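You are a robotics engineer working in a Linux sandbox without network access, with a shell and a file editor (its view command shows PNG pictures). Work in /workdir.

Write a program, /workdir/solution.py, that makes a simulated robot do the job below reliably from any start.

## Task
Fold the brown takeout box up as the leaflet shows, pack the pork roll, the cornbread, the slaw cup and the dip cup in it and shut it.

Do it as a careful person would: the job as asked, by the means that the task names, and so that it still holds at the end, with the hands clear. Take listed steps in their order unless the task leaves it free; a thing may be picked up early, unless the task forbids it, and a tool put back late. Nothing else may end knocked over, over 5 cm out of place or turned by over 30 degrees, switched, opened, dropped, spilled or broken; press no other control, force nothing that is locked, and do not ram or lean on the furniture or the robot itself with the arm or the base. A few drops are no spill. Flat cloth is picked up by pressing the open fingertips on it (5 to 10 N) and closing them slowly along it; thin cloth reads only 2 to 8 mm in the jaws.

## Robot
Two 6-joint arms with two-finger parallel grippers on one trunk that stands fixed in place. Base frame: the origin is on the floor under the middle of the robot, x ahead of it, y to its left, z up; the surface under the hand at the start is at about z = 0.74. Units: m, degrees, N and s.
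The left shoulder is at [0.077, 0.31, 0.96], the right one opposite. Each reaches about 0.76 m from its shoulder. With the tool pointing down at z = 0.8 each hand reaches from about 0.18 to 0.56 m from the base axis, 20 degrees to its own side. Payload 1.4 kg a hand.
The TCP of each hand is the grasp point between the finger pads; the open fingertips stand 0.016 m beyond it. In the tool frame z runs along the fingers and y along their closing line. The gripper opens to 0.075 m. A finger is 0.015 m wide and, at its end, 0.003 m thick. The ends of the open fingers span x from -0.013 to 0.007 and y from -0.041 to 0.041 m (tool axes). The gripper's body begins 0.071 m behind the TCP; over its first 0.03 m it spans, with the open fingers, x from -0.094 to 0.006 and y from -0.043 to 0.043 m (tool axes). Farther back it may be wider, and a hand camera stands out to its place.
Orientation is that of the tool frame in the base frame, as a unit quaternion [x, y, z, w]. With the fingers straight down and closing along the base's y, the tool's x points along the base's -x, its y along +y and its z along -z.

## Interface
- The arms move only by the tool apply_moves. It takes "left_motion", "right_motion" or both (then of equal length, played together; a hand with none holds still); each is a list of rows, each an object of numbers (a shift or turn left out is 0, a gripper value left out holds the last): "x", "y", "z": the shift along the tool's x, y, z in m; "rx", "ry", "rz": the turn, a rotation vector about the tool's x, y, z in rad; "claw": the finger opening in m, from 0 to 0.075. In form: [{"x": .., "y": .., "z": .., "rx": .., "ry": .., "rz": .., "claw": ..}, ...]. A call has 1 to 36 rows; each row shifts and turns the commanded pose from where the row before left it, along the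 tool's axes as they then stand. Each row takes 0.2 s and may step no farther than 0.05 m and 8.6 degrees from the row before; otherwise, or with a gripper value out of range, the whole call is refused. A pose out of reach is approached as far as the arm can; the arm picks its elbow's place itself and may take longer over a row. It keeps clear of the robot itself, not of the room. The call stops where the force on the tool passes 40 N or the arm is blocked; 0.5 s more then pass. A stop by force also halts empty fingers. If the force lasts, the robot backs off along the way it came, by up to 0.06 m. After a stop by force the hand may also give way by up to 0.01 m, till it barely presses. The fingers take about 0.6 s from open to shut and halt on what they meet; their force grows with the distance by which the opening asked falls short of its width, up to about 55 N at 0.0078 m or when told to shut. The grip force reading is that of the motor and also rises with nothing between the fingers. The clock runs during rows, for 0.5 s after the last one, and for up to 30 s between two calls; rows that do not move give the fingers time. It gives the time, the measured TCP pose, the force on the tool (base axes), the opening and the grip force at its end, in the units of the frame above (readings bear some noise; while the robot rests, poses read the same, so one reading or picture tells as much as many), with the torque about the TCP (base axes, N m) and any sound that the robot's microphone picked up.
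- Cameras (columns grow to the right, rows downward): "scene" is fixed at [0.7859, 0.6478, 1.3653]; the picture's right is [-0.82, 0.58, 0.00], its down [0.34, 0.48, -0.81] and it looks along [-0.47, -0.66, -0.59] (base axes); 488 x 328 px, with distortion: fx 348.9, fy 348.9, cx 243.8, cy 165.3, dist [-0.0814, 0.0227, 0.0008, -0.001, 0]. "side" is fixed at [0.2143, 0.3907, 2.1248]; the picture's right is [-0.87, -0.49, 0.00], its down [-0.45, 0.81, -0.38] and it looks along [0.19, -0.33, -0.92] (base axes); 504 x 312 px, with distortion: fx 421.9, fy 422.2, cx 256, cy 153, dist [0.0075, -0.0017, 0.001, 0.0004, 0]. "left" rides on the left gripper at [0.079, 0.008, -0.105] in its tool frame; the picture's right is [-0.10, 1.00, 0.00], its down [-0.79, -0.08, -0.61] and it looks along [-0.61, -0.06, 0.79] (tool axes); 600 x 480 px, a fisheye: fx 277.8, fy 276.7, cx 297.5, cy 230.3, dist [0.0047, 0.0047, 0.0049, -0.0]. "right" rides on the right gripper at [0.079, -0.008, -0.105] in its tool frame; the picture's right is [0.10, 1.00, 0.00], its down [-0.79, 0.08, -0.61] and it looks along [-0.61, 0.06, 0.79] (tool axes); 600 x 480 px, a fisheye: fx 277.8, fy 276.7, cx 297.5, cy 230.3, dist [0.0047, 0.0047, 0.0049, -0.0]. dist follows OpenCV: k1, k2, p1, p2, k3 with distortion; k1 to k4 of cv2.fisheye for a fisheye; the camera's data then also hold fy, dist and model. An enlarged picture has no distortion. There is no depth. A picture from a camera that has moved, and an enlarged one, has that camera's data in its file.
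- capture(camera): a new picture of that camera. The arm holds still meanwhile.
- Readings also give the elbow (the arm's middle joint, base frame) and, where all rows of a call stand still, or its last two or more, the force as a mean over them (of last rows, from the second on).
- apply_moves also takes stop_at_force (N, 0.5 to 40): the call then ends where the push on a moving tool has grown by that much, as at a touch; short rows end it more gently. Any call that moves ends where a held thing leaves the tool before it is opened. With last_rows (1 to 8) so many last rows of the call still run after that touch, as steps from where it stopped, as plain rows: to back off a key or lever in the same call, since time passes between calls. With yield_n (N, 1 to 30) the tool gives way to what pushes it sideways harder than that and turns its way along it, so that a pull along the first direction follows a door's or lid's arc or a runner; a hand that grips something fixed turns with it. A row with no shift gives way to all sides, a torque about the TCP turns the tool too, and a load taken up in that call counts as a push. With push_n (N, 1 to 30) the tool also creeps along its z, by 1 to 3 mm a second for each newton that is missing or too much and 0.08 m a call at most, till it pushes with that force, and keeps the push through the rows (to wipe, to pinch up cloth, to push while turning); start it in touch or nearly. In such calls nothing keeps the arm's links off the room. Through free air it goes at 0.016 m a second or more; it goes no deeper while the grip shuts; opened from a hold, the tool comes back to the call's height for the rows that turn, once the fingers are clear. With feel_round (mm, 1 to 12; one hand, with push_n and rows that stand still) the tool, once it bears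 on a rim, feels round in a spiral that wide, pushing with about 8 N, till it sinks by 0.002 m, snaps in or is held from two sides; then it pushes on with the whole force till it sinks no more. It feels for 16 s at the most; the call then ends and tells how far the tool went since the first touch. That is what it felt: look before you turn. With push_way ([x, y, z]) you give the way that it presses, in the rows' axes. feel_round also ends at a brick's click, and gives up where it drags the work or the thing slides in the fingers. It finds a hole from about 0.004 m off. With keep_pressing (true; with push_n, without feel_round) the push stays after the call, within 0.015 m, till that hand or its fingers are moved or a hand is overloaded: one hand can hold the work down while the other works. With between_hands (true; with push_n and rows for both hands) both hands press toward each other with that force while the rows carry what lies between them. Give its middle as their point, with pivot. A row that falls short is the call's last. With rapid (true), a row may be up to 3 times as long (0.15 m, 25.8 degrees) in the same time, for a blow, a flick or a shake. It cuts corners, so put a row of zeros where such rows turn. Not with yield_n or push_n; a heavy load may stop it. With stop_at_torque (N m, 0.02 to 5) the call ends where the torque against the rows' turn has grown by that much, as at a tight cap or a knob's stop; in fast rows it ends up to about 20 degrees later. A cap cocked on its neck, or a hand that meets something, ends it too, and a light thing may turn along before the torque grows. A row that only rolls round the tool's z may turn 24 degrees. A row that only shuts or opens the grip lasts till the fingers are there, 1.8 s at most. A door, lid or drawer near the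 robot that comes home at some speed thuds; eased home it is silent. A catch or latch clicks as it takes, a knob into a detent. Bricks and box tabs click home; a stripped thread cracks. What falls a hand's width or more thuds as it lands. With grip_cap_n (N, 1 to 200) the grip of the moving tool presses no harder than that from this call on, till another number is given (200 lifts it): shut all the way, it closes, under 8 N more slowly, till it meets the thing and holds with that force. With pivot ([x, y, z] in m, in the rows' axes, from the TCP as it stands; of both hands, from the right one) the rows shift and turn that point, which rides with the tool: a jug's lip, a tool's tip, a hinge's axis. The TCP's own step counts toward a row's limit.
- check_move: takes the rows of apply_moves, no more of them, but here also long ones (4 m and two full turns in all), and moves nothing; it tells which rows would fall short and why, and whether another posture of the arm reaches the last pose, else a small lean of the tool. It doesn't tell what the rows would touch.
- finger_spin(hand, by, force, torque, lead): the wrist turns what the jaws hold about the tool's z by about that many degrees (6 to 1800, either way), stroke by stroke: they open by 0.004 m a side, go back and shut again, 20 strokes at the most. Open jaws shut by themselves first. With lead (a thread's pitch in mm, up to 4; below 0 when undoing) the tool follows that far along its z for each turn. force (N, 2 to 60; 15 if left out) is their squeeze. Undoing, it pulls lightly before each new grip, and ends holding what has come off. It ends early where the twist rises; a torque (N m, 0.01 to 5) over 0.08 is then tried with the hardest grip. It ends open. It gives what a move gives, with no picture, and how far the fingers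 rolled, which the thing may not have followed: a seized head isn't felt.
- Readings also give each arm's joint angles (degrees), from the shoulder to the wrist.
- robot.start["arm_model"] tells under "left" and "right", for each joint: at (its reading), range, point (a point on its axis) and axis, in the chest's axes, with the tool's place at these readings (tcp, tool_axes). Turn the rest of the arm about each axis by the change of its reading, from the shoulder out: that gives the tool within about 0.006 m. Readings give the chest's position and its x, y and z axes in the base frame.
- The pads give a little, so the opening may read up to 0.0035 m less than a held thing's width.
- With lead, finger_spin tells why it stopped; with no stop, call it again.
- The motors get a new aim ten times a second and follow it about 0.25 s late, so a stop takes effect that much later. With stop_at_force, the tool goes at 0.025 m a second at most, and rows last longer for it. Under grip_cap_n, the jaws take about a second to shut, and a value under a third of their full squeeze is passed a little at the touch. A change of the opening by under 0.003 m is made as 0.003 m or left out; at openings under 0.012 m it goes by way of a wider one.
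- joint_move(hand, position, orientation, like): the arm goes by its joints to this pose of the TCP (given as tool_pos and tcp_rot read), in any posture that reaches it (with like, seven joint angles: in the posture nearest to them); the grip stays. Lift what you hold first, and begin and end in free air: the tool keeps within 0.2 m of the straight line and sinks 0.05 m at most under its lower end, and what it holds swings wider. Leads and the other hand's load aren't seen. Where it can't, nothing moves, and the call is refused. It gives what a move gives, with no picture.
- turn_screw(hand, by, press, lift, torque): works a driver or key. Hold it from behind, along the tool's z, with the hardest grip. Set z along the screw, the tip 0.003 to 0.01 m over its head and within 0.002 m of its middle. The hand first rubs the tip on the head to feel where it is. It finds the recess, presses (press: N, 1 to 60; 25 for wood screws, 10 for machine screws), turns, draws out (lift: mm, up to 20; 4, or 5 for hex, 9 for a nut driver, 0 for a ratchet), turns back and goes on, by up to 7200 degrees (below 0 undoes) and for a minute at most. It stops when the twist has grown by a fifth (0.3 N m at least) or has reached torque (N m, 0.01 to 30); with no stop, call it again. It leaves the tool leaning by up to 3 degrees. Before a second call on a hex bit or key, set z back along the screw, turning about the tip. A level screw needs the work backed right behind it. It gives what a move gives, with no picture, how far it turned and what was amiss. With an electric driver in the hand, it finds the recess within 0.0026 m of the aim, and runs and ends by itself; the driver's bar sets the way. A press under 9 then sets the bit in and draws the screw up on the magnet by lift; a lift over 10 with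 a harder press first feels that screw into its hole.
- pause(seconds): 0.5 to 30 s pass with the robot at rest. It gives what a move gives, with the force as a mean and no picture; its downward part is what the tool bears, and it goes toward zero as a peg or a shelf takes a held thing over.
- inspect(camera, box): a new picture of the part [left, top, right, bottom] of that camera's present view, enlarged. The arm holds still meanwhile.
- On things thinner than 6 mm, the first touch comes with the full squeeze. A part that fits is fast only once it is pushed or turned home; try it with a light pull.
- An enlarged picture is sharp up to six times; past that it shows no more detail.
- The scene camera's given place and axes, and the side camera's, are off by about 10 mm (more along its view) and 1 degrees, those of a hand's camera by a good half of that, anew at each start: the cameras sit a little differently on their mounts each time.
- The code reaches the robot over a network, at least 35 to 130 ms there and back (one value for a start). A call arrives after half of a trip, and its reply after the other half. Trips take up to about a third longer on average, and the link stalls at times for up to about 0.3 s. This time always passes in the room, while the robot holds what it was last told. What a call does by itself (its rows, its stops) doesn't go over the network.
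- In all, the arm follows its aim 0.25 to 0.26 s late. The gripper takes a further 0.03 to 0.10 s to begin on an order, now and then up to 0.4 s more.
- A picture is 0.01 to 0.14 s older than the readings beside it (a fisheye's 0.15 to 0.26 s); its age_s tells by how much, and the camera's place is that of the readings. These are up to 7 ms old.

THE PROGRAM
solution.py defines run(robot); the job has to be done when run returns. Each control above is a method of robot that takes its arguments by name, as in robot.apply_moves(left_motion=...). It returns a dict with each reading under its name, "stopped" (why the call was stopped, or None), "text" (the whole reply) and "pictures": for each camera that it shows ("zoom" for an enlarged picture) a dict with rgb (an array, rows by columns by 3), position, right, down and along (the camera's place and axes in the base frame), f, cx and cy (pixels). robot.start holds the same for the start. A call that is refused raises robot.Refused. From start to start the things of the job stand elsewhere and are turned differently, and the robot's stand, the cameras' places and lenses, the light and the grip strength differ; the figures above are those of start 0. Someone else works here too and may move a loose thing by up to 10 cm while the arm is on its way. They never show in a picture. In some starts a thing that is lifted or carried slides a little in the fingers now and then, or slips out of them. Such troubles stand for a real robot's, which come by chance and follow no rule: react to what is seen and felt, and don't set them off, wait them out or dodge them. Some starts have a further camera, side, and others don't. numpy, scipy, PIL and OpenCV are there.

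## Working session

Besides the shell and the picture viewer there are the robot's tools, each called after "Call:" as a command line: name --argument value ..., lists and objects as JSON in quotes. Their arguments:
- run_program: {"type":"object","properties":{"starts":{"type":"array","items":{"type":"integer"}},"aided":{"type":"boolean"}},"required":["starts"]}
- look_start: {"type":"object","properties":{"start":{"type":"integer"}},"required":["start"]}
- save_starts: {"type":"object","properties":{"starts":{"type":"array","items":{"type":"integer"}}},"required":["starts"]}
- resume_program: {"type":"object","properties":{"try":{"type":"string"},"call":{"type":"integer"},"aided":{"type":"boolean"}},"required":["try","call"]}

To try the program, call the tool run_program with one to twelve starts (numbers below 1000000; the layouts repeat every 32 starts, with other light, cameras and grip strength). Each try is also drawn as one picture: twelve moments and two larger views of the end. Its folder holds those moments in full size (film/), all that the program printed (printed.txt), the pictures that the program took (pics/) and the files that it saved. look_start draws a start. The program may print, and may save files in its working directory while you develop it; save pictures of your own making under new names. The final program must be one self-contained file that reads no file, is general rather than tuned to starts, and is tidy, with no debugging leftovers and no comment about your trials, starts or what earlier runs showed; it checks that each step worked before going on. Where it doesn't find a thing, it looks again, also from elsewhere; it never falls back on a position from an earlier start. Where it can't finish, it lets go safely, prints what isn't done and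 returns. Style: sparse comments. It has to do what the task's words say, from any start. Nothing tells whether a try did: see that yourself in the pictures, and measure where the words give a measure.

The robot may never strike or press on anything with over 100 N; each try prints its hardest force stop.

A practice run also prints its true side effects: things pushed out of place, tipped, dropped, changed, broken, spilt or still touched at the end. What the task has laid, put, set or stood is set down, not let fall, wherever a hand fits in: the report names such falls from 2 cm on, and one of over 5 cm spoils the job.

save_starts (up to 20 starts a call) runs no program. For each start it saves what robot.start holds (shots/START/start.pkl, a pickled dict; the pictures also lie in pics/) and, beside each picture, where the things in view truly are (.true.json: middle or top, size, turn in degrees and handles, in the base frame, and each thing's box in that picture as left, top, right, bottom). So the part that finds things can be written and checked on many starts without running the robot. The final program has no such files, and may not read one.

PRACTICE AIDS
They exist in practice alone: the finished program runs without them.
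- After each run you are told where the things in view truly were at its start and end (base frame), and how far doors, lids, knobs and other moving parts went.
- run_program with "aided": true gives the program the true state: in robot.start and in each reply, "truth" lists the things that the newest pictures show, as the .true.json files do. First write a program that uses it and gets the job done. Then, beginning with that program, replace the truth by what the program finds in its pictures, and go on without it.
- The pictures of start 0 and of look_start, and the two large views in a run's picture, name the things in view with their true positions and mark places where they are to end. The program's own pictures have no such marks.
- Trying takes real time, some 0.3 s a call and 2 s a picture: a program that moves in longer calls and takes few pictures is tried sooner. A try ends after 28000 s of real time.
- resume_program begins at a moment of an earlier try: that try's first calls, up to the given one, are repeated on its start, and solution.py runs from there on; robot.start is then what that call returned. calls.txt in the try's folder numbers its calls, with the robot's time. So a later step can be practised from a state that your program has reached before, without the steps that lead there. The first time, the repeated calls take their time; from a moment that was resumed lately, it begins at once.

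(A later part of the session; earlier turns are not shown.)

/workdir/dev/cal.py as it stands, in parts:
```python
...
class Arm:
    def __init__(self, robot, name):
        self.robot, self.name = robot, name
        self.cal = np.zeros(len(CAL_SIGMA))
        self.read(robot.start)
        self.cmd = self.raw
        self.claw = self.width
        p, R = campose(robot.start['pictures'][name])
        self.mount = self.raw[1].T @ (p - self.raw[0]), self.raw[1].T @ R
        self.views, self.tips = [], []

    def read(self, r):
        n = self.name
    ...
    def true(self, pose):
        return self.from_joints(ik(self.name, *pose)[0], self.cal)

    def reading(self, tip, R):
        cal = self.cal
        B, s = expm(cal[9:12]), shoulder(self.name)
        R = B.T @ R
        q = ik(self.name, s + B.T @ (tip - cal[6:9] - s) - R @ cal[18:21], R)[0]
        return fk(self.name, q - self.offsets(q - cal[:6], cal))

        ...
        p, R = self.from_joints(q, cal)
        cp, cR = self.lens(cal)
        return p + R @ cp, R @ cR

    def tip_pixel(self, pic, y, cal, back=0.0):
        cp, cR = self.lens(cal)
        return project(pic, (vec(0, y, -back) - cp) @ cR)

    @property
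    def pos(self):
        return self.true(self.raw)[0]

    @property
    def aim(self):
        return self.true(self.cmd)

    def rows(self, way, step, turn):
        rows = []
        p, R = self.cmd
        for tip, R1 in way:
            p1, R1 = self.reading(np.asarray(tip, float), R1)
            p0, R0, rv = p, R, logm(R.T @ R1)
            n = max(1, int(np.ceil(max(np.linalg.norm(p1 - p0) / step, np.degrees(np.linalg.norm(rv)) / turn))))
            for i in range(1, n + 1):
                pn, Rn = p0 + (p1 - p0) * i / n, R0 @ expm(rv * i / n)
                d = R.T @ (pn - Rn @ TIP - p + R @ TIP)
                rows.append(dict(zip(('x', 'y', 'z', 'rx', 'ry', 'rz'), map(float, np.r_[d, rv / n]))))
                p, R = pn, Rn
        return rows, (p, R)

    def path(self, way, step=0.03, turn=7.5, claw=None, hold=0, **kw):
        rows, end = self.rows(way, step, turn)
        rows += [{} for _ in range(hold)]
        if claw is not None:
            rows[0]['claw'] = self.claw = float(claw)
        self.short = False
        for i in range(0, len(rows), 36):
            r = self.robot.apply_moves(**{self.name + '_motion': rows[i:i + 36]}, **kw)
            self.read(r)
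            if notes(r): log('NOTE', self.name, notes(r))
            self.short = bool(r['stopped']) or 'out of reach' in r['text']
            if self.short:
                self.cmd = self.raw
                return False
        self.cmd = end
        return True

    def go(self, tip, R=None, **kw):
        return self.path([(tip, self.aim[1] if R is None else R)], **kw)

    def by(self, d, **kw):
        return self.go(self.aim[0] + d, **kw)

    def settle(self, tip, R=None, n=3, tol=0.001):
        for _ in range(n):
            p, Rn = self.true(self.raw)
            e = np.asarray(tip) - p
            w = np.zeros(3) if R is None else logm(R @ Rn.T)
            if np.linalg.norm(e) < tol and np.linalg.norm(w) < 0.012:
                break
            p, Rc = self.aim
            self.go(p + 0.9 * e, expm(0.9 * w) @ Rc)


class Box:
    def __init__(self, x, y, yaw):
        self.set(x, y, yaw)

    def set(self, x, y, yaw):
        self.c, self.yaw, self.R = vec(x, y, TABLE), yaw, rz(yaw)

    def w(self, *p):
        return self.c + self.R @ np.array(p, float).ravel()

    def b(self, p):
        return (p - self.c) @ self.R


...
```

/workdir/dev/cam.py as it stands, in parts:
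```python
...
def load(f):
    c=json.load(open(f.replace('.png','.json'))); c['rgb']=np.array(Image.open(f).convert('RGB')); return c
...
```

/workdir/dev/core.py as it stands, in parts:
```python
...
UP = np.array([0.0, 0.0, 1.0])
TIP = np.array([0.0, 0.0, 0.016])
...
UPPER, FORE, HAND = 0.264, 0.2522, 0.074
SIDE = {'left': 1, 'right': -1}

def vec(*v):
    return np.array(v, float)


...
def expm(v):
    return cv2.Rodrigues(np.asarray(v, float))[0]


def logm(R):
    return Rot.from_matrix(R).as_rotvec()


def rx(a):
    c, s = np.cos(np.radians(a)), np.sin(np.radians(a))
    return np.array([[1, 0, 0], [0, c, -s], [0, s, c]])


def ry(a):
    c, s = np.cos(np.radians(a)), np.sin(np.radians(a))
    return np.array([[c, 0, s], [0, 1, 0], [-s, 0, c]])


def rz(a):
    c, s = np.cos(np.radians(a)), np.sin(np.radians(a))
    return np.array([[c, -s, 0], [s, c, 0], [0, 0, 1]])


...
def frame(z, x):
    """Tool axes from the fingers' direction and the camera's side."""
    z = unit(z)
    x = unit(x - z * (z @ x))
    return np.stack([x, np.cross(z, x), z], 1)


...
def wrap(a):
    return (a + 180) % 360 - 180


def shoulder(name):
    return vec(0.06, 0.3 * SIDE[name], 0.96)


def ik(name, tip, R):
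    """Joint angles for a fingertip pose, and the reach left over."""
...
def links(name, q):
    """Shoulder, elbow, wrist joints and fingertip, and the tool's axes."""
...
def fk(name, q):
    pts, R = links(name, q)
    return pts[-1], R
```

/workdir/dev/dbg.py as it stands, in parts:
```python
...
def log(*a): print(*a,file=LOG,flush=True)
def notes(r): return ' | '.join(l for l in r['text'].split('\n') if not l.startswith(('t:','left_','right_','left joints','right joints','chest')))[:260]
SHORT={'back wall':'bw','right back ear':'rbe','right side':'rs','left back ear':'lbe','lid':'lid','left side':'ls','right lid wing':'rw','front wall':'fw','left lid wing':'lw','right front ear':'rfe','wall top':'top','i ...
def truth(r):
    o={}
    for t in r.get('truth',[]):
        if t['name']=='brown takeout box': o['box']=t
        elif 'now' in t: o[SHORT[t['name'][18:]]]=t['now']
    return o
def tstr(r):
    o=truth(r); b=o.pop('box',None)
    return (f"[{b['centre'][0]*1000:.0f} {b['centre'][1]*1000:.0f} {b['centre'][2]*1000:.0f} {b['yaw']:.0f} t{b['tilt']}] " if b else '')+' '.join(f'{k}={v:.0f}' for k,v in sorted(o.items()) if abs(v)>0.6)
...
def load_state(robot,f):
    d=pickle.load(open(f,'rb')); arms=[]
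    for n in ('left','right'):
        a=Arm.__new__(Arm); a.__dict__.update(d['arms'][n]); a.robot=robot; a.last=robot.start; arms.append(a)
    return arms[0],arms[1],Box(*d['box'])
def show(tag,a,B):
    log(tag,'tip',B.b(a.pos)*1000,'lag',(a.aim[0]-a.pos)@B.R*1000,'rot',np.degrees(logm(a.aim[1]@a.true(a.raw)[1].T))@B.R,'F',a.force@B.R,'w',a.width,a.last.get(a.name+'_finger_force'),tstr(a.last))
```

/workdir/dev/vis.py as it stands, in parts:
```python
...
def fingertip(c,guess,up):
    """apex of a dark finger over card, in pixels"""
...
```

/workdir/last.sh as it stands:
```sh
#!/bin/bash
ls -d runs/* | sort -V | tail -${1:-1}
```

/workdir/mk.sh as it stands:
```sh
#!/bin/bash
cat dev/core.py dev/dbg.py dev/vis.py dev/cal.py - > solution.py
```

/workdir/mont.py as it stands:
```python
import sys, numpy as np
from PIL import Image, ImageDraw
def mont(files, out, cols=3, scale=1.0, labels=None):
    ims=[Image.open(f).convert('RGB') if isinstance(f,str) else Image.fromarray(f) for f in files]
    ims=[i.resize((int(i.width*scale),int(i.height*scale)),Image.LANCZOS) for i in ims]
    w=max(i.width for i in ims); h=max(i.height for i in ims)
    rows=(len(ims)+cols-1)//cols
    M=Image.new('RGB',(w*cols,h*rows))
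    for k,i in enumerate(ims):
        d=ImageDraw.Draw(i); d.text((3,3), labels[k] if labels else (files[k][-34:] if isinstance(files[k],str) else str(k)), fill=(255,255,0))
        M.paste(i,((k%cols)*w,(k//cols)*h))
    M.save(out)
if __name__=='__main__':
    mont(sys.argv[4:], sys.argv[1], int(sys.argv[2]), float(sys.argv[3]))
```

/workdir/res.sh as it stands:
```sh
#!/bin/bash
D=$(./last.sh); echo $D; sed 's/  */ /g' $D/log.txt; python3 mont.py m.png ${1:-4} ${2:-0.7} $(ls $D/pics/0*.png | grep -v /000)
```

View /workdir/m.png

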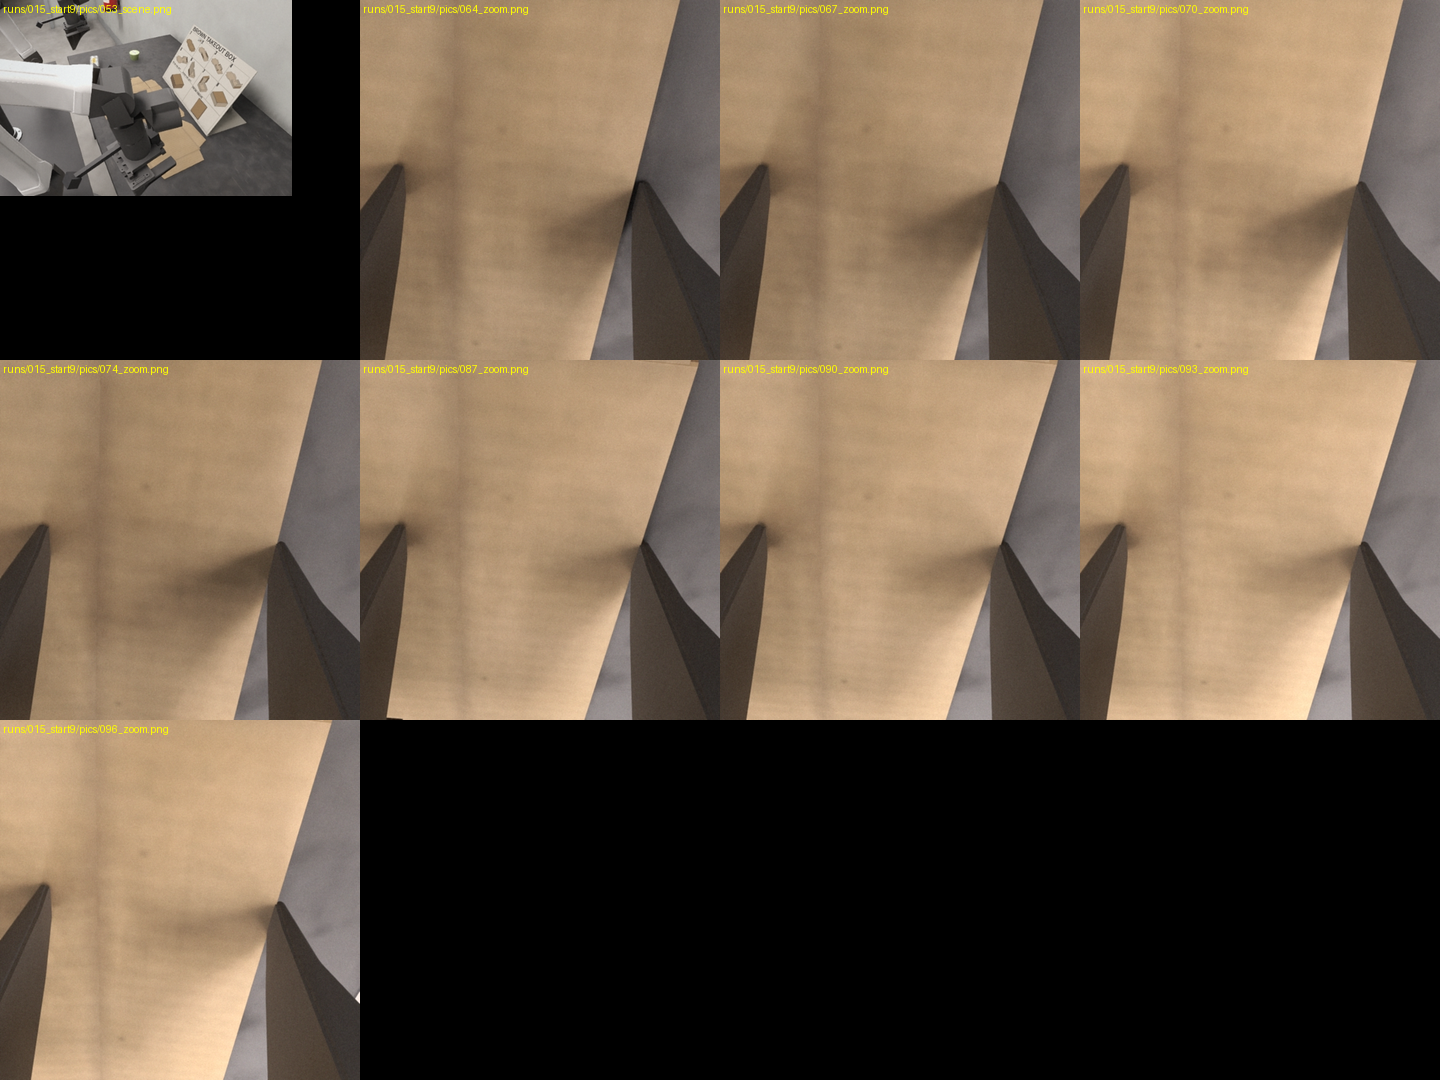

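```bash
cd /workdir
./mk.sh <<'E'
def run(robot):
    L,R,B=load_state(robot,'/workdir/runs/012_start9/cal.pkl')
    a=L
    y,pitch,press,cap=-0.02,12,0.042,8
    def ori(phi): return B.R@ry(-phi)@rx(pitch)@frame(-UP,vec(0,-1,0))
    def at(A,phi,w): return B.w(A+ry(-phi)@vec(w/2+0.0015,0,0))
    A=vec(0.083,y,0.003); w=0.075
    a.go(at(A+[0,0,0.06],-2.5,w),ori(-2.5),claw=w); a.go(at(A+[0,0,0.012],-2.5,w)); a.settle(at(A+[0,0,0.012],-2.5,w),ori(-2.5)); show('above',a,B)
    a.by([0,0,-0.01-press],step=0.004); show('down',a,B)
    p0,R0=a.aim; piv=p0+B.R@ry(2.5)@vec(-w/2,0,0)
    a.by([0,0,0],claw=0,hold=8,grip_cap_n=cap); show('close',a,B)
    def roll(phi,**kw):
        Q=B.R@ry(-phi)@B.R.T
        a.go(piv+Q@(p0-piv),Q@R0,turn=2.5,**kw); show(f'roll{phi}',a,B)
    for phi in (6,12,20,28,36,44):
        roll(phi)
        if a.short or a.width<0.04: break
    robot.capture(camera='left'); robot.capture(camera='scene')
    a.by([0,0,0],claw=0.075,hold=3); show('open',a,B)
    r=robot.pause(seconds=3); log(tstr(r))
    for phi in (30,15,3): roll(phi)
    robot.capture(camera='left')
    for w in (0.066,0.058,0.05,0.042,0.034,0.026):
        a.by([0,0,0],claw=w,hold=2); show('close',a,B)
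    robot.capture(camera='left'); robot.capture(camera='scene')
E
```

```text
(no output)
```

Call:
resume_program --try "012_start9" --call 41 --aided true

```text
start 9: the program ran to its end; ended at 136 s after 27 calls; force stops 1, the hardest at 40 N; side effects: takeout is still touched; takeout right side is still touched; picture: runs/016_start9/film.png
truly, at the start (base frame, m): brown takeout box middle [0.449, 0.086, 0.741], turned -177.0 degrees; pork roll middle [0.354, 0.489, 0.759], turned -103.0 degrees; brown takeout box inside top [0.449, 0.084, 0.743], turned -177.0 degrees; cornbread middle [0.329, 0.351, 0.757], turned -164.0 degrees; slaw cup middle [0.585, 0.473, 0.76], turned -68.0 degrees; dip cup middle [0.425, 0.362, 0.756], turned 15.0 degrees; brown takeout box right back ear middle [0.328, -0.038, 0.741], turned to 0.0 degrees (shut 90.0, open 0.0); brown takeout box right side middle [0.321, 0.079, 0.741], turned to 0.0 degrees (shut 90.0, open 0.0); brown takeout box right lid wing middle [0.344, -0.155, 0.741], turned to 0.0 degrees (shut 90.0, open 0.0); brown takeout box back wall middle [0.455, -0.032, 0.741], turned to -0.0 degrees (shut 90.0, open 0.0); brown takeout box right front ear middle [0.315, 0.196, 0.741], turned to -0.0 degrees (shut 90.0, open 0.0); brown takeout box lid middle [0.462, -0.145, 0.741], turned to 0.0 degrees (shut 90.0, open 0.0); brown takeout box inner wall middle [0.44, 0.263, 0.741], turned to -0.0 degrees (shut 90.0, open 0.0); brown takeout box wall top middle [0.441, 0.234, 0.741], turned to -0.0 degrees (shut 90.0, open 0.0); brown takeout box front wall middle [0.443, 0.204, 0.741], turned to -0.0 degrees (shut 90.0, open 0.0); brown takeout box left back ear middle [0.583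, -0.025, 0.741], turned to 0.0 degrees (shut 90.0, open 0.0)
truly, at the end (base frame, m): brown takeout box middle [0.449, 0.086, 0.741], turned -177.0 degrees; pork roll middle [0.354, 0.489, 0.759], turned -103.0 degrees; brown takeout box inside top [0.45, 0.084, 0.743], turned -177.0 degrees; cornbread middle [0.329, 0.351, 0.757], turned -164.0 degrees; slaw cup middle [0.585, 0.473, 0.76], turned -68.0 degrees; dip cup middle [0.425, 0.362, 0.756], turned 15.0 degrees; brown takeout box right side middle [0.321, 0.079, 0.742], turned to 0.1 degrees (shut 90.0, open 0.0); brown takeout box right front ear middle [0.315, 0.196, 0.742], turned to 0.0 degrees (shut 90.0, open 0.0); brown takeout box right back ear middle [0.328, -0.039, 0.742], turned to 0.1 degrees (shut 90.0, open 0.0); brown takeout box front wall middle [0.443, 0.204, 0.742], turned to 0.0 degrees (shut 90.0, open 0.0); brown takeout box wall top middle [0.441, 0.234, 0.742], turned to -0.0 degrees (shut 90.0, open 0.0); brown takeout box back wall middle [0.456, -0.032, 0.741], turned to 0.1 degrees (shut 90.0, open 0.0); brown takeout box inner wall middle [0.44, 0.263, 0.742], turned to -0.0 degrees (shut 90.0, open 0.0); brown takeout box left side middle [0.577, 0.093, 0.742], turned to -0.0 degrees (shut 90.0, open 0.0); brown takeout box right lid wing middle [0.345, -0.155, 0.742], turned to 0.0 degrees (shut 90.0, open 0.0); brown takeout box left front ear middle [0.571, 0.21, 0.742], turned to 0.0 degrees (shut 90.0, open 0.0)
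truly, parts that move: brown takeout box right back ear turns from 90 (shut) to 0 (open) degrees: 0 at the start, 0 to 0.1 on the way, 0.1 at the end; brown takeout box right side turns from 90 (shut) to 0 (open) degrees: 0 at the start, 0 to 0.4 on the way, 0.1 at the end; brown takeout box right lid wing turns from 90 (shut) to 0 (open) degrees: 0 at the start, 0 to 0 on the way, 0 at the end; brown takeout box back wall turns from 90 (shut) to 0 (open) degrees: -0 at the start, -0 to 0.1 on the way, 0.1 at the end; brown takeout box right front ear turns from 90 (shut) to 0 (open) degrees: -0 at the start, -0 to -0 on the way, 0 at the end; brown takeout box lid turns from 90 (shut) to 0 (open) degrees: 0 at the start, 0 to 0 on the way, 0 at the end; brown takeout box inner wall turns from 90 (shut) to 0 (open) degrees: -0 at the start, -0 to -0 on the way, -0 at the end; brown takeout box wall top turns from 90 (shut) to 0 (open) degrees: -0 at the start, -0 to -0 on the way, -0 at the end
```

```bash
cd /workdir && ./res.sh 3 0.7
```

```text
runs/016_start9
above tip [122. -19.5 13.3] lag [ 3.3 -0.7 -3.6] rot [-0. -0.7 -0.6] F [0. 0.1 1.4] w 0.075 0.0 [449 86 741 -177 t0] 
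down tip [123.1 -20.8 -3.4] lag [ 2.4 0.5 -39.1] rot [ 0.5 -0.2 -0.6] F [ 5.4 -4.6 34.2] w 0.075 0.1 [449 86 741 -177 t0] 
NOTE left stops so far: 1, the hardest at 40 N | stopped in row 1 (left hand): the force on the tool passed its limit at 40 N (the readings are from after the stop); the commanded pose is now the measured one
close tip [121.9 -20.7 2.3] lag [0. 0. 0.] rot [0. 0. 0.] F [0.4 0.6 2. ] w 0.072 0.0 [448 86 741 -177 t0] 
NOTE left stops so far: 1, the hardest at 40 N
roll6 tip [123.3 -21.9 -1.2] lag [ 2.3 1.4 -37.4] rot [ 2.8 -1.6 -1.1] F [ 9.2 -3.1 32.7] w 0.0732 0.0 [448 86 741 -177 t0] 
NOTE left stops so far: 1, the hardest at 40 N
roll12 tip [122. -20.2 6. ] lag [ 3.2 -0.3 -40.6] rot [ 2.1 -1.4 -1.3] F [ 7.2 -1.8 29.9] w 0.0732 0.1 [448 86 741 -177 t0] 
NOTE left stops so far: 1, the hardest at 40 N
roll20 tip [119.9 -19.3 12.5] lag [ 4. -1.2 -42. ] rot [ 1.4 -0.5 -1.9] F [ 2.8 -1.7 26. ] w 0.0734 0.1 [448 86 741 -177 t0] 
NOTE left stops so far: 1, the hardest at 40 N
roll28 tip [118.6 -17.8 18.3] lag [ 3.4 -2.7 -43. ] rot [ 0.9 0.1 -2.1] F [ 1.6 -2.6 21.6] w 0.0734 0.0 [448 86 741 -177 t0] 
NOTE left stops so far: 1, the hardest at 40 N
roll36 tip [115.5 -17.3 23.6] lag [ 3.9 -3.1 -43.7] rot [ 0.7 0.3 -2.2] F [-1.6 -1.8 19. ] w 0.0734 0.1 [448 86 741 -177 t0] 
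NOTE left stops so far: 1, the hardest at 40 N
roll44 tip [111.8 -17.3 28.4] lag [ 4.4 -3.1 -44.4] rot [ 0.8 0.5 -2.2] F [-4.1 2.1 15.9] w 0.0734 0.0 [448 86 741 -177 t0] 
NOTE left stops so far: 1, the hardest at 40 N
open tip [111.9 -17.3 28.3] lag [ 4.4 -3.2 -44.3] rot [ 0.8 0.4 -2.4] F [-3.2 0.6 17. ] w 0.0734 0.0 [448 86 741 -177 t0] 
[448 86 741 -177 t0] 
NOTE left stops so far: 1, the hardest at 40 N
roll30 tip [117.6 -17.9 20.7] lag [ 3.8 -2.5 -44.2] rot [-0.3 1.4 -2.4] F [-6.3 -1.1 21.2] w 0.0734 0.1 [448 86 741 -177 t0] 
NOTE left stops so far: 1, the hardest at 40 N
roll15 tip [122.2 -18. 9.9] lag [ 2.6 -2.4 -42.6] rot [ 0.4 0.7 -1.7] F [ 0.8 -1.3 30.1] w 0.0732 0.0 [448 86 741 -177 t0] 
NOTE left stops so far: 1, the hardest at 40 N
roll3 tip [123.6 -21.3 -2. ] lag [ 2.1 0.8 -38.6] rot [ 2. -0.2 -1.6] F [ 7. -1.5 32.8] w 0.0732 0.1 [448 86 741 -177 t0] 
NOTE left stops so far: 1, the hardest at 40 N
close tip [121.5 -21.2 -2.9] lag [ 4.3 0.5 -37.7] rot [ 1.9 -1.3 -1.7] F [ 7.5 -2.1 33.5] w 0.0692 11.5 [448 86 741 -177 t0] 
NOTE left stops so far: 1, the hardest at 40 N
close tip [121.2 -21. -2.9] lag [ 4.8 0.2 -37.8] rot [ 1.9 -1.3 -1.6] F [ 7.1 -2.2 33.4] w 0.0692 11.3 [448 86 741 -177 t0] 
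NOTE left stops so far: 1, the hardest at 40 N
close tip [121. -21. -3.] lag [ 5.2 0. -37.8] rot [ 1.8 -1.4 -1.6] F [ 6.8 -2.7 34.6] w 0.0692 11.8 [449 86 741 -177 t0] 
NOTE left stops so far: 1, the hardest at 40 N
close tip [120.8 -21.1 -2.9] lag [ 5.6 -0.1 -38. ] rot [ 1.6 -1.5 -1.6] F [ 7.9 -3. 33.4] w 0.0692 11.1 [449 86 741 -177 t0] 
NOTE left stops so far: 1, the hardest at 40 N
close tip [120.6 -21. -3. ] lag [ 6. -0.4 -37.9] rot [ 1.6 -1.6 -1.6] F [ 8.2 -3.4 32.9] w 0.0692 11.3 [449 86 741 -177 t0] 
NOTE left stops so far: 1, the hardest at 40 N
close tip [120.3 -20.9 -3. ] lag [ 6.5 -0.6 -38. ] rot [ 1.7 -1.7 -1.6] F [ 8.3 -2.7 32.9] w 0.069 11.2 [449 86 741 -177 t0] 
```

View /workdir/m.png

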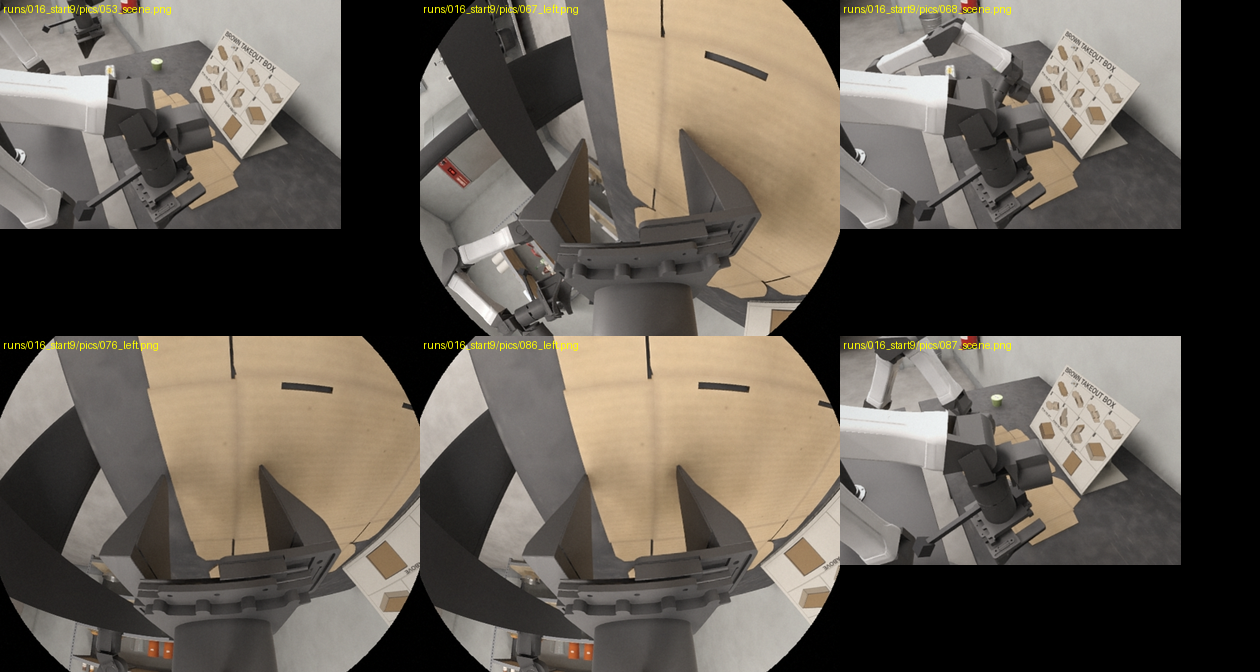

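```bash
cd /workdir && python3 - <<'E'
s=open('dev/dbg.py').read()
s=s.replace("'right joints','chest')","'right joints','chest','stops so far')")
s+='''
REC=[]
def rec(a):
    r=a.last; n=a.name
    REC.append((n,a.cmd,a.raw,r[n+'_wrist_force'],r[n+'_wrist_torque'],r.get(n+'_joint angles')))
    pickle.dump(REC,open('rec.pkl','wb'))
'''
s=s.replace("def show(tag,a,B):\n","def show(tag,a,B):\n    rec(a)\n")
open('dev/dbg.py','w').write(s)
E
./mk.sh <<'E'
def run(robot):
    L,R,B=load_state(robot,'/workdir/runs/012_start9/cal.pkl')
    a=L
    y,pitch,press,cap=-0.02,12,0.025,8
    def ori(phi): return B.R@ry(-phi)@rx(pitch)@frame(-UP,vec(0,-1,0))
    def at(A,phi,w): return B.w(A+ry(-phi)@vec(w/2+0.0015,0,0))
    A=vec(0.083,y,0.003); w=0.075
    a.go(at(A+[0,0,0.06],-2.5,w),ori(-2.5),claw=w); a.go(at(A+[0,0,0.012],-2.5,w)); a.settle(at(A+[0,0,0.012],-2.5,w),ori(-2.5)); show('above',a,B)
    a.by([0,0,-0.01-press],step=0.004); show('down',a,B)
    p0,R0=a.aim; piv=p0+B.R@ry(2.5)@vec(-w/2,0,0)
    a.by([0,0,0],claw=0,hold=8,grip_cap_n=cap); show('close',a,B)
    def roll(phi,**kw):
        Q=B.R@ry(-phi)@B.R.T
        a.go(piv+Q@(p0-piv)-UP*phi*0.0004,Q@R0,turn=2.5,**kw); show(f'roll{phi}',a,B)
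    for phi in (6,12,20,28,36,44):
        roll(phi)
        if a.short or a.width<0.04: break
    robot.capture(camera='left'); robot.capture(camera='scene')
    a.by([0,0,0],claw=0.075,hold=3); show('open',a,B)
    r=robot.pause(seconds=3); log(tstr(r))
    for phi in (30,15,3): roll(phi)
    robot.capture(camera='left')
    for w in (0.066,0.058,0.05,0.042,0.034,0.026):
        a.by([0,0,0],claw=w,hold=2); show('close',a,B)
    robot.capture(camera='left'); robot.capture(camera='scene')
    log(list(a.last.keys()))
E
```

```text
(no output)
```

Call:
resume_program --try "012_start9" --call 41 --aided true

```text
start 9: the program ran to its end; ended at 131 s after 25 calls; force stops 0; side effects: takeout right side is still touched; picture: runs/017_start9/film.png
truly, at the start (base frame, m): brown takeout box middle [0.449, 0.086, 0.741], turned -177.0 degrees; pork roll middle [0.354, 0.489, 0.759], turned -103.0 degrees; brown takeout box inside top [0.449, 0.084, 0.743], turned -177.0 degrees; cornbread middle [0.329, 0.351, 0.757], turned -164.0 degrees; slaw cup middle [0.585, 0.473, 0.76], turned -68.0 degrees; dip cup middle [0.425, 0.362, 0.756], turned 15.0 degrees; brown takeout box right back ear middle [0.328, -0.038, 0.741], turned to 0.0 degrees (shut 90.0, open 0.0); brown takeout box right side middle [0.321, 0.079, 0.741], turned to 0.0 degrees (shut 90.0, open 0.0); brown takeout box right lid wing middle [0.344, -0.155, 0.741], turned to 0.0 degrees (shut 90.0, open 0.0); brown takeout box back wall middle [0.455, -0.032, 0.741], turned to -0.0 degrees (shut 90.0, open 0.0); brown takeout box right front ear middle [0.315, 0.196, 0.741], turned to -0.0 degrees (shut 90.0, open 0.0); brown takeout box lid middle [0.462, -0.145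, 0.741], turned to 0.0 degrees (shut 90.0, open 0.0); brown takeout box inner wall middle [0.44, 0.263, 0.741], turned to -0.0 degrees (shut 90.0, open 0.0); brown takeout box wall top middle [0.441, 0.234, 0.741], turned to -0.0 degrees (shut 90.0, open 0.0); brown takeout box front wall middle [0.443, 0.204, 0.741], turned to -0.0 degrees (shut 90.0, open 0.0); brown takeout box left back ear middle [0.583, -0.025, 0.741], turned to 0.0 degrees (shut 90.0, open 0.0)
truly, at the end (base frame, m): brown takeout box middle [0.442, 0.085, 0.742], turned -176.0 degrees; pork roll middle [0.354, 0.489, 0.759], turned -103.0 degrees; brown takeout box inside top [0.442, 0.084, 0.743], turned -176.0 degrees; cornbread middle [0.329, 0.351, 0.757], turned -164.0 degrees; slaw cup middle [0.585, 0.473, 0.76], turned -68.0 degrees; dip cup middle [0.425, 0.362, 0.756], turned 15.0 degrees; brown takeout box right side middle [0.314, 0.076, 0.744], turned to 4.6 degrees (shut 90.0, open 0.0); brown takeout box right front ear middle [0.306, 0.193, 0.744], turned to 0.1 degrees (shut 90.0, open 0.0); brown takeout box right back ear middle [0.323, -0.042, 0.744], turned to 0.0 degrees (shut 90.0, open 0.0); brown takeout box front wall middle [0.433, 0.203, 0.742], turned to 0.0 degrees (shut 90.0, open 0.0); brown takeout box wall top middle [0.431, 0.233, 0.742], turned to -0.0 degrees (shut 90.0, open 0.0); brown takeout box back wall middle [0.451, -0.033, 0.742], turned to 0.1 degrees (shut 90.0, open 0.0); brown takeout box inner wall middle [0.429, 0.262, 0.742], turned to -0.0 degrees (shut 90.0, open 0.0); brown takeout box right lid wing middle [0.342, -0.158, 0.742], turned to 0.0 degrees (shut 90.0, open 0.0); brown takeout box left side middle [0.57, 0.095, 0.742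], turned to -0.0 degrees (shut 90.0, open 0.0); brown takeout box left front ear middle [0.561, 0.212, 0.742], turned to 0.0 degrees (shut 90.0, open 0.0)
truly, parts that move: brown takeout box right back ear turns from 90 (shut) to 0 (open) degrees: 0 at the start, 0 to 0 on the way, 0 at the end; brown takeout box right side turns from 90 (shut) to 0 (open) degrees: 0 at the start, 0 to 13.8 on the way, 4.6 at the end; brown takeout box right lid wing turns from 90 (shut) to 0 (open) degrees: 0 at the start, 0 to 0 on the way, 0 at the end; brown takeout box back wall turns from 90 (shut) to 0 (open) degrees: -0 at the start, -0 to 0.1 on the way, 0.1 at the end; brown takeout box right front ear turns from 90 (shut) to 0 (open) degrees: -0 at the start, -0 to 0.1 on the way, 0.1 at the end; brown takeout box lid turns from 90 (shut) to 0 (open) degrees: 0 at the start, 0 to 0 on the way, 0 at the end; brown takeout box inner wall turns from 90 (shut) to 0 (open) degrees: -0 at the start, -0 to -0 on the way, -0 at the end; brown takeout box wall top turns from 90 (shut) to 0 (open) degrees: -0 at the start, -0 to -0 on the way, -0 at the end
```

```bash
cd /workdir && ./res.sh 3 0.7
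```

```text
runs/017_start9
above tip [121.8 -20.4 12.7] lag [ 3.3 -0. -3.1] rot [ 0.4 -0.8 -0.6] F [-1.2 1.1 0.6] w 0.075 0.0 [449 86 741 -177 t0] 
down tip [121.4 -19.7 0.7] lag [ 3.9 -0.9 -26.2] rot [ 0.2 -0.8 -0.6] F [ 3.4 -3.3 22.7] w 0.075 0.1 [449 86 741 -177 t0] 
close tip [121.2 -19.9 0.6] lag [ 4.2 -0.9 -26.1] rot [ 0.3 -0.5 -0.7] F [ 4. -3.7 20.9] w 0.068 6.5 [448 86 741 -177 t0] 
roll6 tip [120.7 -20.3 2.9] lag [ 4.7 -0.5 -26.8] rot [ 1.5 -2. -0.6] F [ 6.6 -3.4 19.2] w 0.0679 5.4 [448 86 741 -177 t0] rs=6
roll12 tip [120.6 -20.1 6.5] lag [ 4.4 -0.7 -29. ] rot [ 1.6 -1.7 -0.3] F [ 5.6 -1.7 18.1] w 0.0657 9.9 [448 86 741 -177 t0] rs=14
roll20 tip [114.7 -18.2 9.7] lag [ 9. -2.5 -30.2] rot [ 0.5 -1.7 -0.8] F [-0.3 -0.5 13.9] w 0.0491 0.1 [447 85 741 -177 t0] rs=4
roll28 tip [107.9 -16.8 7.9] lag [ 13.9 -3.9 -26.8] rot [-0.1 -2.3 -1. ] F [ 1.7 -1.5 13.6] w 0.0225 0.1 [443 85 741 -176 t0] rs=4
open tip [130.7 -15.9 21.4] lag [ -8.8 -4.9 -40.4] rot [-0.1 3.4 -2.3] F [-0.6 0.2 17.8] w 0.0741 0.1 [440 85 741 -176 t0] rs=4
[440 85 741 -176 t0] rs=4
roll30 tip [129.6 -16.8 21.9] lag [ -8.4 -3.9 -40.5] rot [ 0.5 2.7 -2.3] F [ 2.7 -1.4 16.5] w 0.0742 0.1 [440 85 741 -176 t0] rs=4
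roll15 tip [133.7 -17.3 12.8] lag [ -9.1 -3.5 -34.5] rot [-0. 3.2 -1.6] F [ 0.5 -0. 21.5] w 0.0741 0.1 [440 85 741 -176 t0] rs=4
roll3 tip [134.9 -18.6 4.3] lag [ -9.5 -2.1 -29.1] rot [ 0.7 2.5 -1. ] F [ 4.7 -0.8 23.5] w 0.0741 0.0 [441 85 741 -176 t0] rs=4
close tip [131.7 -18.2 3.6] lag [ -6.1 -2.8 -28.4] rot [ 0.5 1.6 -0.8] F [ 4.7 -1.4 21.5] w 0.0665 0.1 [441 85 741 -176 t0] rs=4
close tip [131.6 -18.2 3.2] lag [ -5.7 -2.9 -28.1] rot [ 0.4 1.4 -0.7] F [ 5.7 -1.9 21.4] w 0.0596 12.2 [441 85 741 -176 t0] rs=4
close tip [134.8 -18.4 3.2] lag [ -8.8 -2.9 -28.2] rot [ 0.4 2. -0.7] F [ 6.2 -1.2 22.6] w 0.0519 12.6 [441 85 741 -176 t0] rs=5
close tip [135.8 -18.1 3.3] lag [ -9.6 -3.3 -28.4] rot [ 0.3 2. -0.6] F [ 5.3 -1.4 23. ] w 0.0489 10.5 [441 85 742 -176 t0] rs=5
close tip [135.4 -18.1 3.3] lag [ -9. -3.5 -28.5] rot [ 0.2 1.9 -0.6] F [ 4.9 -0.6 22.8] w 0.0489 10.5 [442 85 742 -176 t0] rs=5
close tip [135.2 -17.9 3.1] lag [ -8.7 -3.9 -28.4] rot [ 0.2 1.9 -0.7] F [ 4.7 -1.1 23.7] w 0.0489 10.4 [442 85 742 -176 t0] rs=5
['stopped', 'text', 't', 'left_tool_pos', 'left_tcp_rot', 'left_wrist_force', 'left_mean force', 'left_wrist_torque', 'left_gripper_width', 'left_finger_force', 'left_joint angles', 'left_elbow', 'right_tool_pos', 'right_tcp_rot', 'right_wrist_force', 'right_mean force', 'right_wrist_torque', 'right_gripper_width', 'right_finger_force', 'right_joint angles', 'right_elbow', "left joints allow a turn about the tool's z of", 'chest position', 'chest axes', 'truth', 'pictures']
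```

View /workdir/m.png

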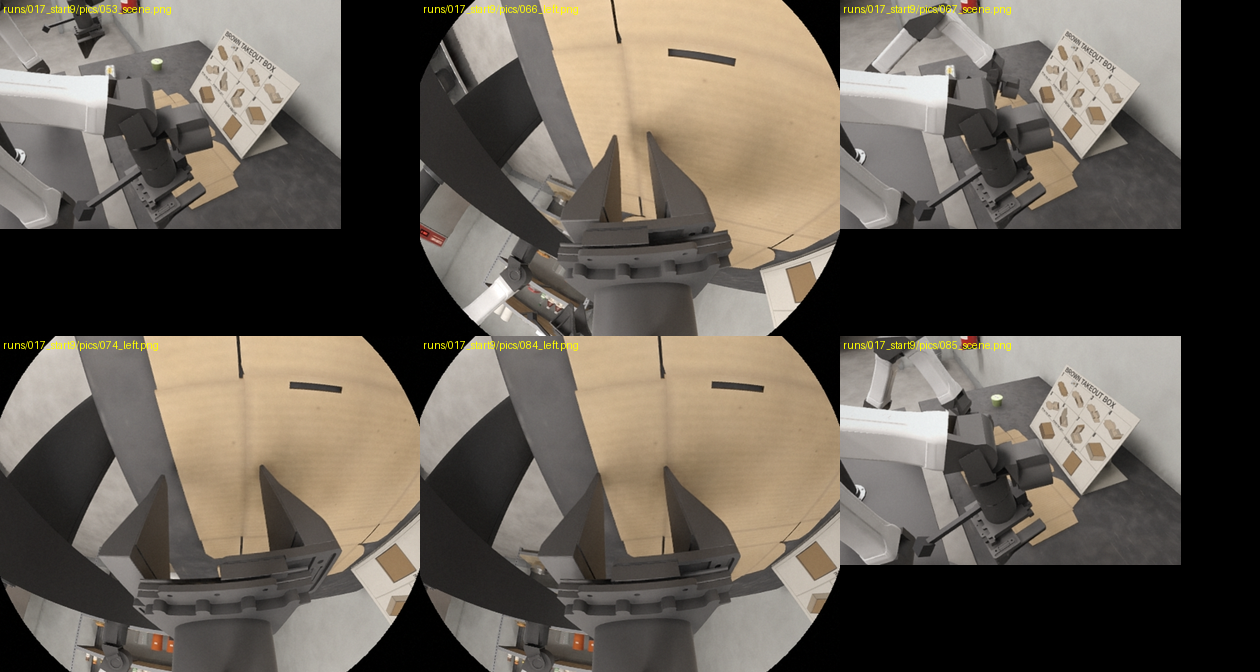

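```bash
cd /workdir && cat >> dev/core.py <<'E'


def jacobian(name, q):
    """Fingertip shift and turn for each joint's turn."""
    pts, R = links(name, q)
    A = rz(q[0])
    axes = [UP, A[:, 1], A[:, 1], A[:, 1], -A @ ry(q[1] + q[2] + q[3])[:, 0], R[:, 2]]
    points = [shoulder(name), *pts[:4], pts[3]]
    return np.array([np.r_[np.cross(a, pts[4] - p), a] for a, p in zip(axes, points)]).T
E
cat > t.py <<'E'
exec(open('dev/core.py').read())
import pickle
np.set_printoptions(suppress=True,linewidth=200,precision=2)
for n,cmd,raw,F,T,q in pickle.load(open('runs/017_start9/rec.pkl','rb')):
    qc=ik(n,*cmd)[0]; qr=ik(n,*raw)[0]; J=jacobian(n,qr)
    Tt=np.array(T)+np.cross(-raw[1]@TIP,F)
    tau=-J.T@np.r_[F,Tt]; dq=np.radians(qc-qr)
    print(np.degrees(dq),tau,tau/dq)
print(q,qr)
E
python3 t.py
```

```text
[ 0.07  0.31  0.42 -0.31 -0.9   0.49] [ 0.02  0.48  0.79  0.39 -0.06 -0.08] [ 15.21  89.9  109.07 -71.4    3.83  -9.5 ]
[ 0.01  4.42  1.14 -4.91 -0.77  0.45] [-0.03  5.42  1.34 -1.64  0.15  0.23] [-151.39   70.22   67.52   19.11  -11.37   28.89]
[-0.08  4.16  1.6  -5.42 -0.67  0.51] [ 0.01  5.37  1.34 -1.21 -0.16  0.09] [-8.52 74.04 48.03 12.74 13.99  9.64]
[ 0.85  4.23  1.2  -4.57 -2.58  1.24] [ 0.54  5.12  0.77 -1.4  -0.39  0.24] [36.32 69.34 37.1  17.58  8.71 11.08]
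[ 0.79  4.24  1.47 -4.98 -2.3   1.11] [ 0.79  5.21  1.23 -1.3  -0.14  0.23] [57.82 70.41 48.02 14.93  3.44 11.88]
[ 0.04  4.04  1.83 -4.26 -1.28  1.08] [-0.29  4.61  2.15 -0.64 -0.12  0.24] [-396.78   65.41   67.24    8.55    5.29   12.93]
[-0.34  3.4   2.02 -2.86 -0.94  1.06] [-0.05  4.11  1.   -1.53  0.28  0.32] [  8.49  69.23  28.3   30.75 -17.14  17.54]
[-0.03  3.78  2.18 -7.96  2.56  1.75] [-0.05  5.98  2.54 -1.3   0.49  0.28] [96.35 90.7  66.61  9.33 10.91  9.15]
[ 0.19  4.19  1.49 -7.2   1.79  2.23] [ 0.24  4.88  1.01 -2.08  0.41  0.46] [73.09 66.79 38.89 16.55 13.09 11.89]
[ 0.07  3.82  2.48 -8.31  2.13  1.59] [ 0.07  6.95  3.32 -0.81  0.15  0.23] [ 60.37 104.19  76.71   5.58   4.09   8.38]
[ 0.64  4.17  2.23 -8.35  0.94  1.81] [ 0.78  6.84  2.71 -0.76 -0.14  0.2 ] [69.68 94.13 69.69  5.2  -8.8   6.49]
[ 0.59  4.17  2.07 -7.48  0.54  1.47] [ 0.63  6.04  2.08 -0.94 -0.12  0.24] [ 61.1   83.02  57.49   7.2  -12.76   9.48]
[ 0.64  4.26  1.81 -7.05  0.44  1.38] [ 0.71  5.68  1.49 -1.3  -0.05  0.31] [63.48 76.3  47.28 10.53 -6.28 12.71]
[ 0.73  4.32  1.71 -7.43  0.87  1.53] [ 1.04  6.02  1.7  -1.32  0.21  0.33] [81.07 79.71 56.79 10.16 13.66 12.44]
[ 0.83  4.43  1.58 -7.37  0.97  1.55] [ 0.78  6.19  1.94 -1.23  0.13  0.31] [53.66 80.01 70.53  9.56  7.87 11.29]
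[ 0.78  4.47  1.56 -7.24  0.98  1.52] [ 0.92  6.34  2.32 -0.98  0.18  0.24] [66.94 81.3  85.4   7.74 10.7   9.06]
[ 0.78  4.4   1.65 -7.21  0.98  1.6 ] [ 0.74  6.61  2.41 -1.01  0.09  0.26] [54.4  86.16 83.59  7.99  5.14  9.21]
[39.1, 31.2, 0.0, 118.3, 24.9, 78.9, -45.6] [-39.19  31.29 118.17  24.93 -11.13  45.53]
```

```bash
cd /workdir
python3 - <<'E'
s=open('dev/cal.py').read()
a=s.index("    def rows(self"); b=s.index("class Box")
s=s[:a]+'''    @property
    def push(self):
        """Force and torque that the soft joints put on the fingertip."""
        q = ik(self.name, *self.raw)[0]
        return np.linalg.solve(jacobian(self.name, q).T, GAINS * np.radians(wrap(ik(self.name, *self.cmd)[0] - q)))

    def target(self, tip, R, force=(0, 0, 0), torque=(0, 0, 0)):
        q = ik(self.name, *self.reading(np.asarray(tip, float), R))[0]
        return fk(self.name, q + self.bias + np.degrees(jacobian(self.name, q).T @ np.r_[force, torque] / GAINS))

    def rows(self, way, step, turn):
        rows = []
        p, R = self.cmd
        for point in way:
            p1, R1 = self.target(*point)
            p0, R0, rv = p, R, logm(R.T @ R1)
            n = max(1, int(np.ceil(max(np.linalg.norm(p1 - p0) / step, np.degrees(np.linalg.norm(rv)) / turn))))
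            for i in range(1, n + 1):
                pn, Rn = p0 + (p1 - p0) * i / n, R0 @ expm(rv * i / n)
                d = R.T @ (pn - Rn @ TIP - p + R @ TIP)
                rows.append(dict(zip(('x', 'y', 'z', 'rx', 'ry', 'rz'), map(float, np.r_[d, rv / n]))))
                p, R = pn, Rn
        return rows, (p, R)

    def send(self, rows, **kw):
        self.short = False
        for i in range(0, len(rows), 36):
            r = self.robot.apply_moves(**{self.name + '_motion': rows[i:i + 36]}, **kw)
            self.read(r)
            if notes(r): log('NOTE', self.name, notes(r))
            self.short = bool(r['stopped']) or 'out of reach' in r['text']
            if self.short:
                self.cmd = self.raw
                return False
        return True

    def path(self, way, step=0.03, turn=7.5, claw=None, hold=0, **kw):
        rows, end = self.rows(way, step, turn)
        rows += [{} for _ in range(hold)]
        if claw is not None:
            rows[0]['claw'] = self.claw = float(claw)
        self.goal = way[-1][:2]
        if self.send(rows, **kw):
            self.cmd = end
        return not self.short

    def grip(self, claw, cap=200, hold=2):
        self.claw = float(claw)
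        return self.send([{'claw': self.claw}] + [{} for _ in range(hold)], grip_cap_n=cap)

    def go(self, tip, R=None, force=(0, 0, 0), torque=(0, 0, 0), **kw):
        return self.path([(tip, self.goal[1] if R is None else R, force, torque)], **kw)

    def by(self, d, **kw):
        return self.go(self.goal[0] + d, **kw)

    def settle(self, n=3, tol=0.001):
        for _ in range(n):
            p, R = self.true(self.raw)
            if np.linalg.norm(self.goal[0] - p) < tol and np.linalg.norm(logm(self.goal[1] @ R.T)) < 0.015:
                break
            self.bias = np.clip(self.bias + 0.9 * wrap(ik(self.name, *self.reading(*self.goal))[0] - ik(self.name, *self.raw)[0]), -2, 2)
            self.go(*self.goal)


'''+s[b:]
s=s.replace("        self.views, self.tips = [], []\n","        self.views, self.tips = [], []\n        self.bias, self.goal = np.zeros(6), self.raw\n")
open('dev/cal.py','w').write(s)
s=open('dev/core.py').read()
s=s.replace("SIDE = {","GAINS = np.array([80.0, 80, 80, 10, 10, 10])\nSIDE = {")
open('dev/core.py','w').write(s)
s=open('dev/dbg.py').read()
s=s.replace("a.last=robot.start; arms","a.last=robot.start; a.__dict__.setdefault('bias',np.zeros(6)); a.__dict__.setdefault('goal',a.aim); arms")
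a=s.index("def show("); b=s.index("REC=[]")
s=s[:a]+'''def show(tag,a,B):
    rec(a); p,R=a.true(a.raw); W=a.push
    f=lambda v,k=1,d=0:'('+' '.join(f'{x*k:.{d}f}' for x in v)+')'
    log(tag,'tip',f(B.b(p),1000,1),'err',f((p-a.goal[0])@B.R,1000),f(np.degrees(logm(R@a.goal[1].T))@B.R),'push',f(W[:3]@B.R,1,1),f(W[3:]@B.R,1,2),'|F|',round(np.linalg.norm(a.force)),'w',round(a.width*1000,1),a.last.get(a.name+'_finger_force'),tstr(a.last))
'''+s[b:]
open('dev/dbg.py','w').write(s)
E
./mk.sh <<'E'
def run(robot):
    L,R,B=load_state(robot,'/workdir/runs/012_start9/cal.pkl')
    a=L
    y,pitch=-0.02,8
    def ori(phi): return B.R@ry(-phi)@rx(pitch)@frame(-UP,vec(0,-1,0))
    def pose(A,phi,w,F,share=0,P=0):
        d=B.R@ry(-phi)@vec(w/2+0.0015,0,0); F=B.R@vec(*F)
        return B.w(A)+d,ori(phi),F,np.cross(d*(2*share-1),F)+B.R@vec(0,-P*w,0)
    for trial,(N,cap,phis) in enumerate(((24,7,(2,6,10,13)),(26,9,(2,6,10,14,18,22,26,30,35,40,45)))):
        A=vec(0.083,y,0.003); w=0.075
        a.bias*=0
        a.go(*pose(A+[0,0,0.04],-2.5,w,(0,0,0)),claw=w); a.go(*pose(A+[0,0,0.008],-2.5,w,(0,0,0))); a.settle(); show('above',a,B)
        a.go(*pose(A,-2.5,w,(0,0,-15),0.6),step=0.005); show('down',a,B)
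        a.grip(0,cap,6); show('close',a,B)
        for phi in phis:
            a.go(*pose(A,phi,a.width,(-2,0,-N),0,3),turn=2.5,step=0.005); show(f'roll{phi}',a,B)
            if a.short or a.width<0.05: break
        robot.capture(camera='left')
        a.by([0,0,0.03],step=0.02); show('up',a,B)
        a.grip(0.075); show('open',a,B)
        t=truth(a.last)['box']; B.set(*t['centre'][:2],t['yaw'])
    r=robot.pause(seconds=5); log(tstr(r))
E
```

```text
(no output)
```

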